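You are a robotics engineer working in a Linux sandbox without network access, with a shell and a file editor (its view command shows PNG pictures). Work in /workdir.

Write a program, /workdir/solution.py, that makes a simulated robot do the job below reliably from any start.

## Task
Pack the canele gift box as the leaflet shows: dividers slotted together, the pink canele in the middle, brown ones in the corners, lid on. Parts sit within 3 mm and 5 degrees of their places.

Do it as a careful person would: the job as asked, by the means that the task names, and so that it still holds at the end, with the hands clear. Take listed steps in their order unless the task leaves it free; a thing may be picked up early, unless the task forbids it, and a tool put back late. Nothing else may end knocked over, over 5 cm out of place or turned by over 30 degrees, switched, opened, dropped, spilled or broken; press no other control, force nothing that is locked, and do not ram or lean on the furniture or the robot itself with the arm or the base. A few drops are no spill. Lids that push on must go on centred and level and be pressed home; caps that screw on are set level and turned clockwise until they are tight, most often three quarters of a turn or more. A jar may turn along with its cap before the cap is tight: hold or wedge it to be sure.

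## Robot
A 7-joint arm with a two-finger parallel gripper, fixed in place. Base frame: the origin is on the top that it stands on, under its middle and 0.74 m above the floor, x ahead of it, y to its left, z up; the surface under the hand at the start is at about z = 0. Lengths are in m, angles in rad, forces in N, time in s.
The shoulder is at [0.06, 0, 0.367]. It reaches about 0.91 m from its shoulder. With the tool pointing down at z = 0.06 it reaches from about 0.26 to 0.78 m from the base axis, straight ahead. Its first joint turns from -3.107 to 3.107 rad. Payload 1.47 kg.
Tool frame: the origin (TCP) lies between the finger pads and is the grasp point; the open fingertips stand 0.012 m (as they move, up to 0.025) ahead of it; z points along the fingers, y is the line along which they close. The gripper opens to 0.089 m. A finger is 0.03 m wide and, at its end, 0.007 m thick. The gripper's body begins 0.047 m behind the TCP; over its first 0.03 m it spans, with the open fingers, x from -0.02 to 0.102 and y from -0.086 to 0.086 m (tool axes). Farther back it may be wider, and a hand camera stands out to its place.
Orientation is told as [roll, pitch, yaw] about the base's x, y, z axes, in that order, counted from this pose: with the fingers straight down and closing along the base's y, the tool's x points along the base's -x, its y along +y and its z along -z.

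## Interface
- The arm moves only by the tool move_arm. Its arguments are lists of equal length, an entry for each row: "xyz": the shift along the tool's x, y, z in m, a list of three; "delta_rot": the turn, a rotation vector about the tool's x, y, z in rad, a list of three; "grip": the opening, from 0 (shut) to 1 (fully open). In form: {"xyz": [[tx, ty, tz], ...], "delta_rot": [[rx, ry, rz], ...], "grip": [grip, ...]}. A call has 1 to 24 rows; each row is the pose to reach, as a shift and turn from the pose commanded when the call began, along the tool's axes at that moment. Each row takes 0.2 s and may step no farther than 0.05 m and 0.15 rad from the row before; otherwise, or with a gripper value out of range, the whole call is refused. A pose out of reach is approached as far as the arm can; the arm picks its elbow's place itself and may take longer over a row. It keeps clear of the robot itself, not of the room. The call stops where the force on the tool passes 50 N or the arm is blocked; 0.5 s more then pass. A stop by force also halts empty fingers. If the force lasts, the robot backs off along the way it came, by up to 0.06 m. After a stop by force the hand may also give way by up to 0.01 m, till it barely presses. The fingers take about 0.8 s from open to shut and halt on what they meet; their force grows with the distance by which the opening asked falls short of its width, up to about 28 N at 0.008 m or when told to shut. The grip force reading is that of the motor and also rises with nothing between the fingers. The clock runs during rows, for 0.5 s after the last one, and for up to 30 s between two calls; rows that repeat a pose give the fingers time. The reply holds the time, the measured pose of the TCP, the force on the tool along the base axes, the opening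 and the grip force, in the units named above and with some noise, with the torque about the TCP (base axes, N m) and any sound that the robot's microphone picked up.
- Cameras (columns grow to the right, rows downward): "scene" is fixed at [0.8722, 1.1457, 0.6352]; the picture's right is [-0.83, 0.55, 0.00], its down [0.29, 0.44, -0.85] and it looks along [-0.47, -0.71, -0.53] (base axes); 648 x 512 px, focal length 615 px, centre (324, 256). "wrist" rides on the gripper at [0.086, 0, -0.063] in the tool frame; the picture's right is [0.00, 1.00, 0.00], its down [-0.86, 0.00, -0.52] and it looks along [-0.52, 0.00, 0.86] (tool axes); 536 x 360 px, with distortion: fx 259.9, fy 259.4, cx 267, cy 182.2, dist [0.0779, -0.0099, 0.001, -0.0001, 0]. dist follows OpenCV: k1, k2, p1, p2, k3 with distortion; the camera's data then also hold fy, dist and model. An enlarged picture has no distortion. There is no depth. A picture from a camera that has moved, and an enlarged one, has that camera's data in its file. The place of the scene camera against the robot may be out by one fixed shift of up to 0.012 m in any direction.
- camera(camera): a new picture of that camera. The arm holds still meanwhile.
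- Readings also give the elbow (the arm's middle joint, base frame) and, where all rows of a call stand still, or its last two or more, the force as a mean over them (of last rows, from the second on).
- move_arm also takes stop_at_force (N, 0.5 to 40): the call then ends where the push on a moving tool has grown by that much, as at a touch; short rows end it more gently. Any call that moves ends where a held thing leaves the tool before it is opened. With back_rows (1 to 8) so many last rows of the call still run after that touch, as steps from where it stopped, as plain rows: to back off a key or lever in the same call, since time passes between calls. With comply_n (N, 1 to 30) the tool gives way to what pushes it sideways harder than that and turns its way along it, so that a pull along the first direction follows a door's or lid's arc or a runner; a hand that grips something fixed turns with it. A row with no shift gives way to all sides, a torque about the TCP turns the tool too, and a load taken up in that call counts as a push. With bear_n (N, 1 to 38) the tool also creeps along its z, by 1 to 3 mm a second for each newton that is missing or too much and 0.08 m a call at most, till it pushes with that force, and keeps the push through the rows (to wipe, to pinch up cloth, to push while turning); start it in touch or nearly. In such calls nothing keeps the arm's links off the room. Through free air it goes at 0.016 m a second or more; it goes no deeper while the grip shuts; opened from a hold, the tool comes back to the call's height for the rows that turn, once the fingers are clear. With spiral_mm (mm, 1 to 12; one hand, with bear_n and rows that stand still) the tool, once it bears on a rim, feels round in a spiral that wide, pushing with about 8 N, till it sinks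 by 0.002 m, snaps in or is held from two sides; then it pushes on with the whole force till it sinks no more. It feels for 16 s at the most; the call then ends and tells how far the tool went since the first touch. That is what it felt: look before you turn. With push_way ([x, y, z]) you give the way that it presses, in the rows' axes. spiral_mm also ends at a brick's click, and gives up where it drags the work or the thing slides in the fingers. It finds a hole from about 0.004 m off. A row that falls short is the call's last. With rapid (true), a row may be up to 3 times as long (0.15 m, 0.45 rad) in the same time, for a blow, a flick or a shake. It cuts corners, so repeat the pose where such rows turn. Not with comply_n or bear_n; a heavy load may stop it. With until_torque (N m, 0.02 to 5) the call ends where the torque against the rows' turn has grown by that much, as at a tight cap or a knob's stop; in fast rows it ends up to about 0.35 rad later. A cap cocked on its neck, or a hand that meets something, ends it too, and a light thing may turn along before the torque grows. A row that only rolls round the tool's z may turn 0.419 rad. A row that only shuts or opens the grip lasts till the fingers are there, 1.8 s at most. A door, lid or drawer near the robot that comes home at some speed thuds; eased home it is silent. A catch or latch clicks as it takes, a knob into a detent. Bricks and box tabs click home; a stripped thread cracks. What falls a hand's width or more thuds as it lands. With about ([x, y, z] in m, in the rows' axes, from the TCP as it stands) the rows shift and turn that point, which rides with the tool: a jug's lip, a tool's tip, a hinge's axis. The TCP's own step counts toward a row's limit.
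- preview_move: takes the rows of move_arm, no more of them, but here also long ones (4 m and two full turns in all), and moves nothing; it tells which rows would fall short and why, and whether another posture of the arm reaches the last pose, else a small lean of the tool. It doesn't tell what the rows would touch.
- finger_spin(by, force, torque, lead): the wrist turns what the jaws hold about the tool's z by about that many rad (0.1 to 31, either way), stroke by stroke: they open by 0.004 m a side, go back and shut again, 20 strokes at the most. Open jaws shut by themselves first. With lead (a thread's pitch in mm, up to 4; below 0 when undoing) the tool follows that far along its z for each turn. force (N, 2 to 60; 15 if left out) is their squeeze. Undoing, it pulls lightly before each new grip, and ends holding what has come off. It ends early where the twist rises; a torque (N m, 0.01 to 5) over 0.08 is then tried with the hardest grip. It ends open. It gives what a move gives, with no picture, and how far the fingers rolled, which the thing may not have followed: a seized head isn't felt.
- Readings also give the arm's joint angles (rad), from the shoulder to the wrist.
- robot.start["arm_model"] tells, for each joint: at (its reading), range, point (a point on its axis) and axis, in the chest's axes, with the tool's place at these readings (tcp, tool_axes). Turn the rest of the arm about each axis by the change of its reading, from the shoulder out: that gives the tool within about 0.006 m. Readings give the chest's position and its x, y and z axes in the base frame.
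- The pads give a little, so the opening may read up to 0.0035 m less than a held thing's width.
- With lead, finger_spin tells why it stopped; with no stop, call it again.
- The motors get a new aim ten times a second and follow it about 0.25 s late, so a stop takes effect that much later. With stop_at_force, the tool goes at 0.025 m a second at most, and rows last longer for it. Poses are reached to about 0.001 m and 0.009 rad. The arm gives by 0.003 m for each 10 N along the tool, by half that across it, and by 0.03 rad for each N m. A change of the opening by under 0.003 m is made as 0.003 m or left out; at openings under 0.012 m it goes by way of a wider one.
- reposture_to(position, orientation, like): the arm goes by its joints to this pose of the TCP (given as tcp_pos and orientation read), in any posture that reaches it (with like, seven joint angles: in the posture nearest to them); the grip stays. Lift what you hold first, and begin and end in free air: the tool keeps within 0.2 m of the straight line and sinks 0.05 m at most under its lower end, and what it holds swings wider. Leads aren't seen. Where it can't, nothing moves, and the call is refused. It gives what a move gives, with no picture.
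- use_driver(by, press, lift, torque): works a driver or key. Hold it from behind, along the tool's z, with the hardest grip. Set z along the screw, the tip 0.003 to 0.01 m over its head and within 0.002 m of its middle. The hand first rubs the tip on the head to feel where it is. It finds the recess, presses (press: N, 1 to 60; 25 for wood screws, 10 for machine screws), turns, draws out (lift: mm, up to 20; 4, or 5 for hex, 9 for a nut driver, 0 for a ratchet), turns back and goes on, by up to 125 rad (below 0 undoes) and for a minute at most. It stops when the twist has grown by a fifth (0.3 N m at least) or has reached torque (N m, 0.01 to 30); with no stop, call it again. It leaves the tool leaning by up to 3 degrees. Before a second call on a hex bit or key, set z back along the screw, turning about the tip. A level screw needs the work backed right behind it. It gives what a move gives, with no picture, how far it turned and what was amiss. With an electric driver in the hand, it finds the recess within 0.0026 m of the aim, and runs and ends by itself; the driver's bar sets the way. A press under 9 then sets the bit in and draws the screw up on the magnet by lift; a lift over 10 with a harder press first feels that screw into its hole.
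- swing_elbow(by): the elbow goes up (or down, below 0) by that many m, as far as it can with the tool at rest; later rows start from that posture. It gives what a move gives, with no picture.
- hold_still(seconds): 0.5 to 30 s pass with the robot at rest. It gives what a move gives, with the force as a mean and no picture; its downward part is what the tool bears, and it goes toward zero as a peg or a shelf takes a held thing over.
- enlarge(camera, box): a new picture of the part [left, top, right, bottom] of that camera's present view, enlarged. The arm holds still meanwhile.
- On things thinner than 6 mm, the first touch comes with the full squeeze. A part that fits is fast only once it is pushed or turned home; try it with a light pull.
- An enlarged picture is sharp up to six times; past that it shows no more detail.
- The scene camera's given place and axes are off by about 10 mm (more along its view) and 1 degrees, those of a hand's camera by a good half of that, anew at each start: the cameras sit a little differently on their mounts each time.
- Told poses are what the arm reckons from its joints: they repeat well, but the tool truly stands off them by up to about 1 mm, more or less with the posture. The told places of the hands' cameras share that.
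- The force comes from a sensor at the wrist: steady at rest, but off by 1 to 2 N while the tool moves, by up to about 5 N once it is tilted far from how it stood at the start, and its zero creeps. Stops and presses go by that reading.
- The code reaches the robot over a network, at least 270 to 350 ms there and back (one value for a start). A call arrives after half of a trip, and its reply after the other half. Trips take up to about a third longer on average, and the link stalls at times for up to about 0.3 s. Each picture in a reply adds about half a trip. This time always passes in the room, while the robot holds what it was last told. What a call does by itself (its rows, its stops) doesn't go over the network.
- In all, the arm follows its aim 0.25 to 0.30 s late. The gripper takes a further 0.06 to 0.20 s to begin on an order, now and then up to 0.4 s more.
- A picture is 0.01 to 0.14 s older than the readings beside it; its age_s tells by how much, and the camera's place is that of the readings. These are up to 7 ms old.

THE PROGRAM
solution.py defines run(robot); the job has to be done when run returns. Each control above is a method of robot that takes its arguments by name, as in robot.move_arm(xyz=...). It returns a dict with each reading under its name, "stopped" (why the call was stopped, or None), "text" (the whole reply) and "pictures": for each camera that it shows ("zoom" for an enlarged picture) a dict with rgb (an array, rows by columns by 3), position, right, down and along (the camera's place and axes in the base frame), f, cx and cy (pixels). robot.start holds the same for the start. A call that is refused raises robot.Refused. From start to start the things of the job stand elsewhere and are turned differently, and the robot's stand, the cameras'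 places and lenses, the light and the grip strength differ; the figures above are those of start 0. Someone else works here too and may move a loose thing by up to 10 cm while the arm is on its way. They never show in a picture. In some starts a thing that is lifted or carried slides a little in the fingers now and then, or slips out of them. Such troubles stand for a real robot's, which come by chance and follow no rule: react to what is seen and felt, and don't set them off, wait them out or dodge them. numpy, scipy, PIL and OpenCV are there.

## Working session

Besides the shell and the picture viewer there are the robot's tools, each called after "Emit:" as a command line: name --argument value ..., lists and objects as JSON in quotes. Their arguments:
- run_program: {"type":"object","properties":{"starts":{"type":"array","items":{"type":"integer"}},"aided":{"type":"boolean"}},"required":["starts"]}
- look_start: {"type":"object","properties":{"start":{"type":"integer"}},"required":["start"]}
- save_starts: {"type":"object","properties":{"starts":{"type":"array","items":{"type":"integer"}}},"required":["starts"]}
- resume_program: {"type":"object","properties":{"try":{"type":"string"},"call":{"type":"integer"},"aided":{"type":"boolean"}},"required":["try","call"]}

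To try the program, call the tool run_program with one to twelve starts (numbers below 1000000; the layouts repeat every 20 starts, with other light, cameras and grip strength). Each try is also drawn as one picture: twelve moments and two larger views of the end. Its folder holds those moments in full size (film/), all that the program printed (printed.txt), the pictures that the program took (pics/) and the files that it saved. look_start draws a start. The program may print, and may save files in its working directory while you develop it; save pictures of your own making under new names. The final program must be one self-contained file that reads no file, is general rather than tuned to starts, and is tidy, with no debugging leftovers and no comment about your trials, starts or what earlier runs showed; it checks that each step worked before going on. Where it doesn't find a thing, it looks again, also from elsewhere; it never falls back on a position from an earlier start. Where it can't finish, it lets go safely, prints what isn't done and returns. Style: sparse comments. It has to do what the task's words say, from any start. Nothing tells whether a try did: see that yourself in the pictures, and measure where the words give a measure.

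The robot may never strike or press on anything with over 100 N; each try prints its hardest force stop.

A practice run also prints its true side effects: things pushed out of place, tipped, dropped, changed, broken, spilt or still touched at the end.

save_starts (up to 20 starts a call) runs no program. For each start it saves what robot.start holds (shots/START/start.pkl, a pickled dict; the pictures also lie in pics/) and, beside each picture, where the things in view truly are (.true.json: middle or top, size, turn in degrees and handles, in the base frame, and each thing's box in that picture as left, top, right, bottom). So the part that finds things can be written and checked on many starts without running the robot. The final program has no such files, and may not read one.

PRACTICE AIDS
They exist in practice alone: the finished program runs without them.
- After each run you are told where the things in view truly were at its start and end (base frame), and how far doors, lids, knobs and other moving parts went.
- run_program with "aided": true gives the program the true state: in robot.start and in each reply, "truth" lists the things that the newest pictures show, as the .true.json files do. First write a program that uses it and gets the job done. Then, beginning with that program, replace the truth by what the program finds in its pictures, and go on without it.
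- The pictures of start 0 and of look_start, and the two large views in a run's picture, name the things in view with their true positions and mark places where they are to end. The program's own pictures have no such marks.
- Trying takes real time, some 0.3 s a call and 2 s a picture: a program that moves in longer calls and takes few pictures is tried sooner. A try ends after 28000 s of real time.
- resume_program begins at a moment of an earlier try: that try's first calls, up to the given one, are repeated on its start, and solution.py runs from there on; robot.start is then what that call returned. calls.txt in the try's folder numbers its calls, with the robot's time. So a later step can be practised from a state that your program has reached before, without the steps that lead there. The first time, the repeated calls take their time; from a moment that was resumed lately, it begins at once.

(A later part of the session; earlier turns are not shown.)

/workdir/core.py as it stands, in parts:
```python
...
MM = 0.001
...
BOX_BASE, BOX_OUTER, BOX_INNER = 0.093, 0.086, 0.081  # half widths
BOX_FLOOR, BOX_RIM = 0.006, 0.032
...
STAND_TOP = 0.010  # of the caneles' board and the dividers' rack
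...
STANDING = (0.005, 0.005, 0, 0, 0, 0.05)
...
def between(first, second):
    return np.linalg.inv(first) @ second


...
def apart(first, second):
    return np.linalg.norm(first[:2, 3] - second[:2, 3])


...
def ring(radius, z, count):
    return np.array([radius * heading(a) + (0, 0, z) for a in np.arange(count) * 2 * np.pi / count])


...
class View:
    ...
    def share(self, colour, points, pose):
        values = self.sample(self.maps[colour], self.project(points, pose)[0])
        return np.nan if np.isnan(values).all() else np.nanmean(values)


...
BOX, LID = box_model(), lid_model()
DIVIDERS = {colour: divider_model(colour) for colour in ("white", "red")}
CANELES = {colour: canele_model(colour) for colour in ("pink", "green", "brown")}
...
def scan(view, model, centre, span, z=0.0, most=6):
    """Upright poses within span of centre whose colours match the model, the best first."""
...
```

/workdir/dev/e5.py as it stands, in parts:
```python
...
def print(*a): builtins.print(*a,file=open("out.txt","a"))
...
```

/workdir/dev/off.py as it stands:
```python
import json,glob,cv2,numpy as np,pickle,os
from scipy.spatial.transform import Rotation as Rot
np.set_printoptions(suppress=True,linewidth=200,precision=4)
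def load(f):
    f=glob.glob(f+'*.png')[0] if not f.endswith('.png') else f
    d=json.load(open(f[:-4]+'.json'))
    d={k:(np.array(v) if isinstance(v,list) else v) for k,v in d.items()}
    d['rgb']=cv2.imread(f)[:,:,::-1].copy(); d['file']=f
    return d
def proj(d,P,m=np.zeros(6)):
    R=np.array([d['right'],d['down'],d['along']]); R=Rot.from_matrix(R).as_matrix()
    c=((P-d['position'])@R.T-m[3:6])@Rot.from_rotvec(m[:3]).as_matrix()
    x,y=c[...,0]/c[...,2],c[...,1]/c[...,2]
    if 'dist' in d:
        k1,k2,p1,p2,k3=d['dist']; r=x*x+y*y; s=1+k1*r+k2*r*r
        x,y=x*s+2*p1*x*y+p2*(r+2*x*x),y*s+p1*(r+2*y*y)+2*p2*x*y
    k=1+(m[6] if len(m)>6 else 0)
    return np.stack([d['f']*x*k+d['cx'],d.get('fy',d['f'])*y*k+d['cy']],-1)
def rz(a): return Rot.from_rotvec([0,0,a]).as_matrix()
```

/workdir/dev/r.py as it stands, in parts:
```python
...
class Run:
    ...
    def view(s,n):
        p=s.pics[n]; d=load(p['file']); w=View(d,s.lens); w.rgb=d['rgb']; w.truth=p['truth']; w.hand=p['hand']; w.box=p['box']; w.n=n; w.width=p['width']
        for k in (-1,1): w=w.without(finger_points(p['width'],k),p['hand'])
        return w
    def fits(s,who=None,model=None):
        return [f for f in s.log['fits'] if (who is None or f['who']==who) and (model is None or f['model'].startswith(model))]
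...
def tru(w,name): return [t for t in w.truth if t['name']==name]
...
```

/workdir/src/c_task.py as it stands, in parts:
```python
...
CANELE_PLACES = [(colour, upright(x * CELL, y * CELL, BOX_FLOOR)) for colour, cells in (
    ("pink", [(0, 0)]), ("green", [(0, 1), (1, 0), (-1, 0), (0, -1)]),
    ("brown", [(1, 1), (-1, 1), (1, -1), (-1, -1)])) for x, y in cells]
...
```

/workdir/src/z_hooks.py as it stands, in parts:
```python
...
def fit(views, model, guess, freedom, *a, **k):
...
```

View /workdir/m1.png

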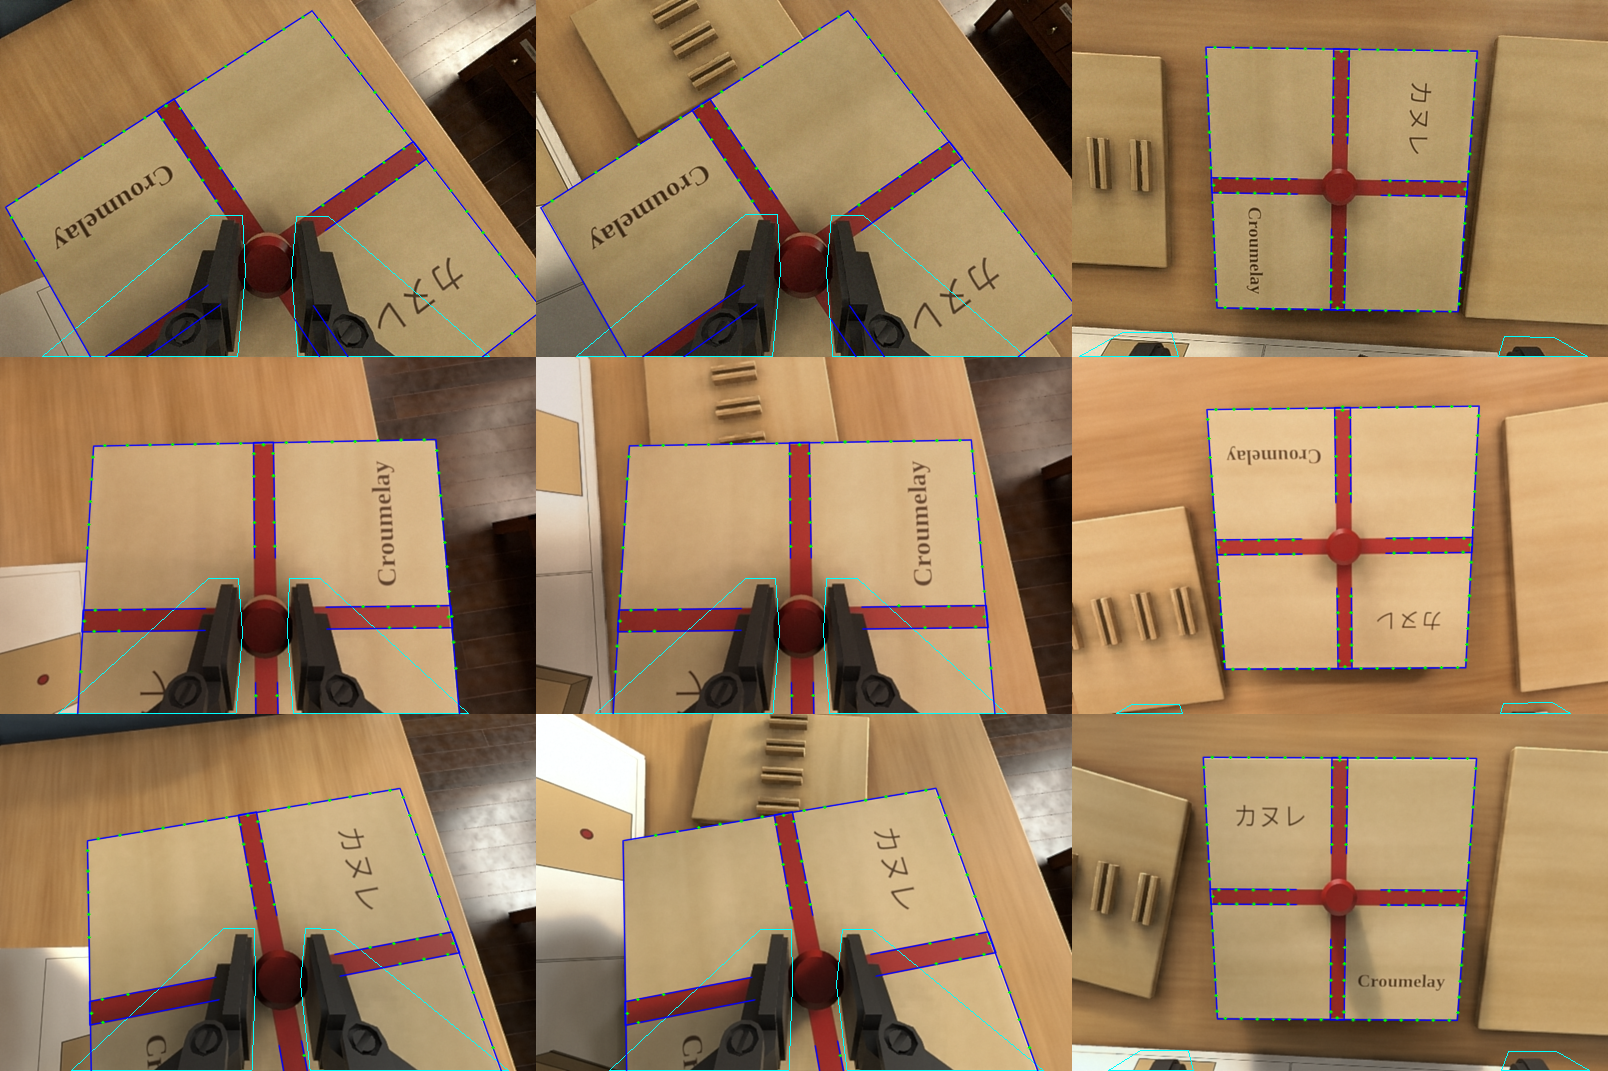

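```bash
cd /workdir/dev && cat > d7.py <<'E'
from r import *
np.set_printoptions(suppress=True,linewidth=200,precision=2)
for k in (20,22,23,24,28,33,39,46):
    R=Run('018_start%d'%k); out=[]
    ns=[n for n,p in R.pics.items() if 'overview' in p['who'] and 'fetch_divider' in p['who']][:6]
    T,F=[],[]
    for n in ns:
        w=R.view(n); ds=tru(w,'box divider'); spot=np.mean([t['centre'] for t in ds if t['centre'][2]>0.021],0)
        lids=scan(w,LID,spot,0.3,0,1)
        for col,M in DIVIDERS.items():
            for pose in scan(w,M,spot,0.2,STAND_TOP):
                if abs(between(w.box,pose)[:2,3]).max()<BOX_OUTER: continue
                f=fit([w],M,pose,STANDING,(0.004,0.002),MM)
                d=min(np.linalg.norm(t['centre'][:2]-pose[:2,3]) for t in ds)
                if d<0.012: T.append(f.match)
                else: F.append((col[0],round(f.match,2),round(apart(lids[0],pose),3) if lids else None))
    print(k,'true min %.2f'%min(T),np.sort(T)[:4],'false',sorted(set(F),key=lambda x:-x[1])[:5])
print()
for k in (23,24,33,39,46):
    R=Run('018_start%d'%k)
    ns=[n for n,p in R.pics.items() if 'inspect' in p['who']]
    for n in ns[-2:]:
        w=R.view(n); box=[f for f in R.fits('track_box') if f['n']==[n]][-1]['pose']
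        pts=np.vstack([ring(r,0.034,10) for r in (0.005,0.011)])
        print(k,n,[len(scan(w,CANELES[c],box[:2,3],0.085,BOX_FLOOR,9)) for c in CANELES],
          [np.array([w.share(c,pts,box@pl) for _,pl in CANELE_PLACES]).round(1).tolist() for c in ('brown',)])
E
python d7.py
```

```text
20 true min 0.40 [0.4  0.42 0.46 0.5 ] false [('r', np.float64(0.71), np.float64(0.008)), ('w', np.float64(0.67), np.float64(0.265)), ('r', np.float64(0.6), np.float64(0.03)), ('w', np.float64(0.58), np.float64(0.292)), ('r', np.float64(0.56), np.float64(0.045))]
22 true min 0.50 [0.5  0.52 0.58 0.6 ] false [('r', np.float64(0.73), np.float64(0.202)), ('w', np.float64(0.71), np.float64(0.261)), ('w', np.float64(0.71), None), ('r', np.float64(0.61), None), ('r', np.float64(0.6), None)]
23 true min 0.43 [0.43 0.48 0.48 0.52] false [('w', np.float64(0.63), None), ('r', np.float64(0.6), None), ('r', np.float64(0.56), None), ('r', np.float64(0.48), None), ('r', np.float64(0.46), None)]
24 true min 0.44 [0.44 0.44 0.48 0.48] false [('r', np.float64(0.72), np.float64(0.006)), ('w', np.float64(0.56), np.float64(0.232)), ('r', np.float64(0.55), np.float64(0.191)), ('r', np.float64(0.54), np.float64(0.036)), ('r', np.float64(0.48), np.float64(0.061))]
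28 true min 0.43 [0.43 0.46 0.46 0.54] false [('w', np.float64(0.77), None), ('r', np.float64(0.69), np.float64(0.024)), ('r', np.float64(0.63), np.float64(0.031)), ('r', np.float64(0.62), None), ('r', np.float64(0.56), None)]
33 true min 0.48 [0.48 0.48 0.52 0.6 ] false [('w', np.float64(0.77), np.float64(0.24)), ('r', np.float64(0.77), np.float64(0.206)), ('w', np.float64(0.75), np.float64(0.237)), ('r', np.float64(0.73), None), ('w', np.float64(0.73), np.float64(0.273))]
39 true min 0.46 [0.46 0.5  0.52 0.52] false [('r', np.float64(0.77), None), ('r', np.float64(0.69), None), ('r', np.float64(0.63), None), ('r', np.float64(0.6), None), ('r', np.float64(0.43), np.float64(0.0))]
46 true min 0.37 [0.37 0.48 0.48 0.5 ] false [('r', np.float64(0.68), np.float64(0.01)), ('w', np.float64(0.65), np.float64(0.213)), ('w', np.float64(0.5), np.float64(0.194)), ('r', np.float64(0.44), np.float64(0.003)), ('r', np.float64(0.43), np.float64(0.09))]

23 88 [0, 0, 0] [[0.0, 0.0, 0.10000000149011612, 0.0, 0.0, 0.0, 0.0, 0.0, 0.0]]
23 291 [1, 4, 4] [[0.0, 0.0, 0.0, 0.0, 0.0, 0.800000011920929, 0.800000011920929, 0.8999999761581421, 0.8999999761581421]]
24 88 [0, 0, 0] [[0.0, 0.0, 0.0, 0.0, 0.0, 0.0, 0.0, 0.0, 0.0]]
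24 284 [1, 4, 4] [[0.0, 0.0, 0.0, 0.0, 0.0, 0.800000011920929, 1.0, 0.8999999761581421, 0.8999999761581421]]
33 172 [0, 0, 0] [[0.10000000149011612, 0.0, 0.10000000149011612, 0.10000000149011612, 0.0, 0.0, 0.0, 0.0, 0.0]]
33 371 [1, 4, 4] [[0.10000000149011612, 0.0, 0.0, 0.0, 0.0, 0.8999999761581421, 1.0, 0.8999999761581421, 0.8999999761581421]]
39 74 [0, 0, 0] [[0.0, 0.0, 0.0, 0.0, 0.0, 0.0, 0.0, 0.0, 0.0]]
39 92 [0, 0, 0] [[0.0, 0.0, 0.0, 0.0, 0.0, 0.0, 0.0, 0.0, 0.0]]
46 79 [0, 0, 0] [[0.0, 0.0, 0.0, 0.0, 0.0, 0.0, 0.0, 0.0, 0.0]]
46 97 [0, 0, 0] [[0.0, 0.0, 0.0, 0.0, 0.0, 0.0, 0.0, 0.0, 0.0]]
```

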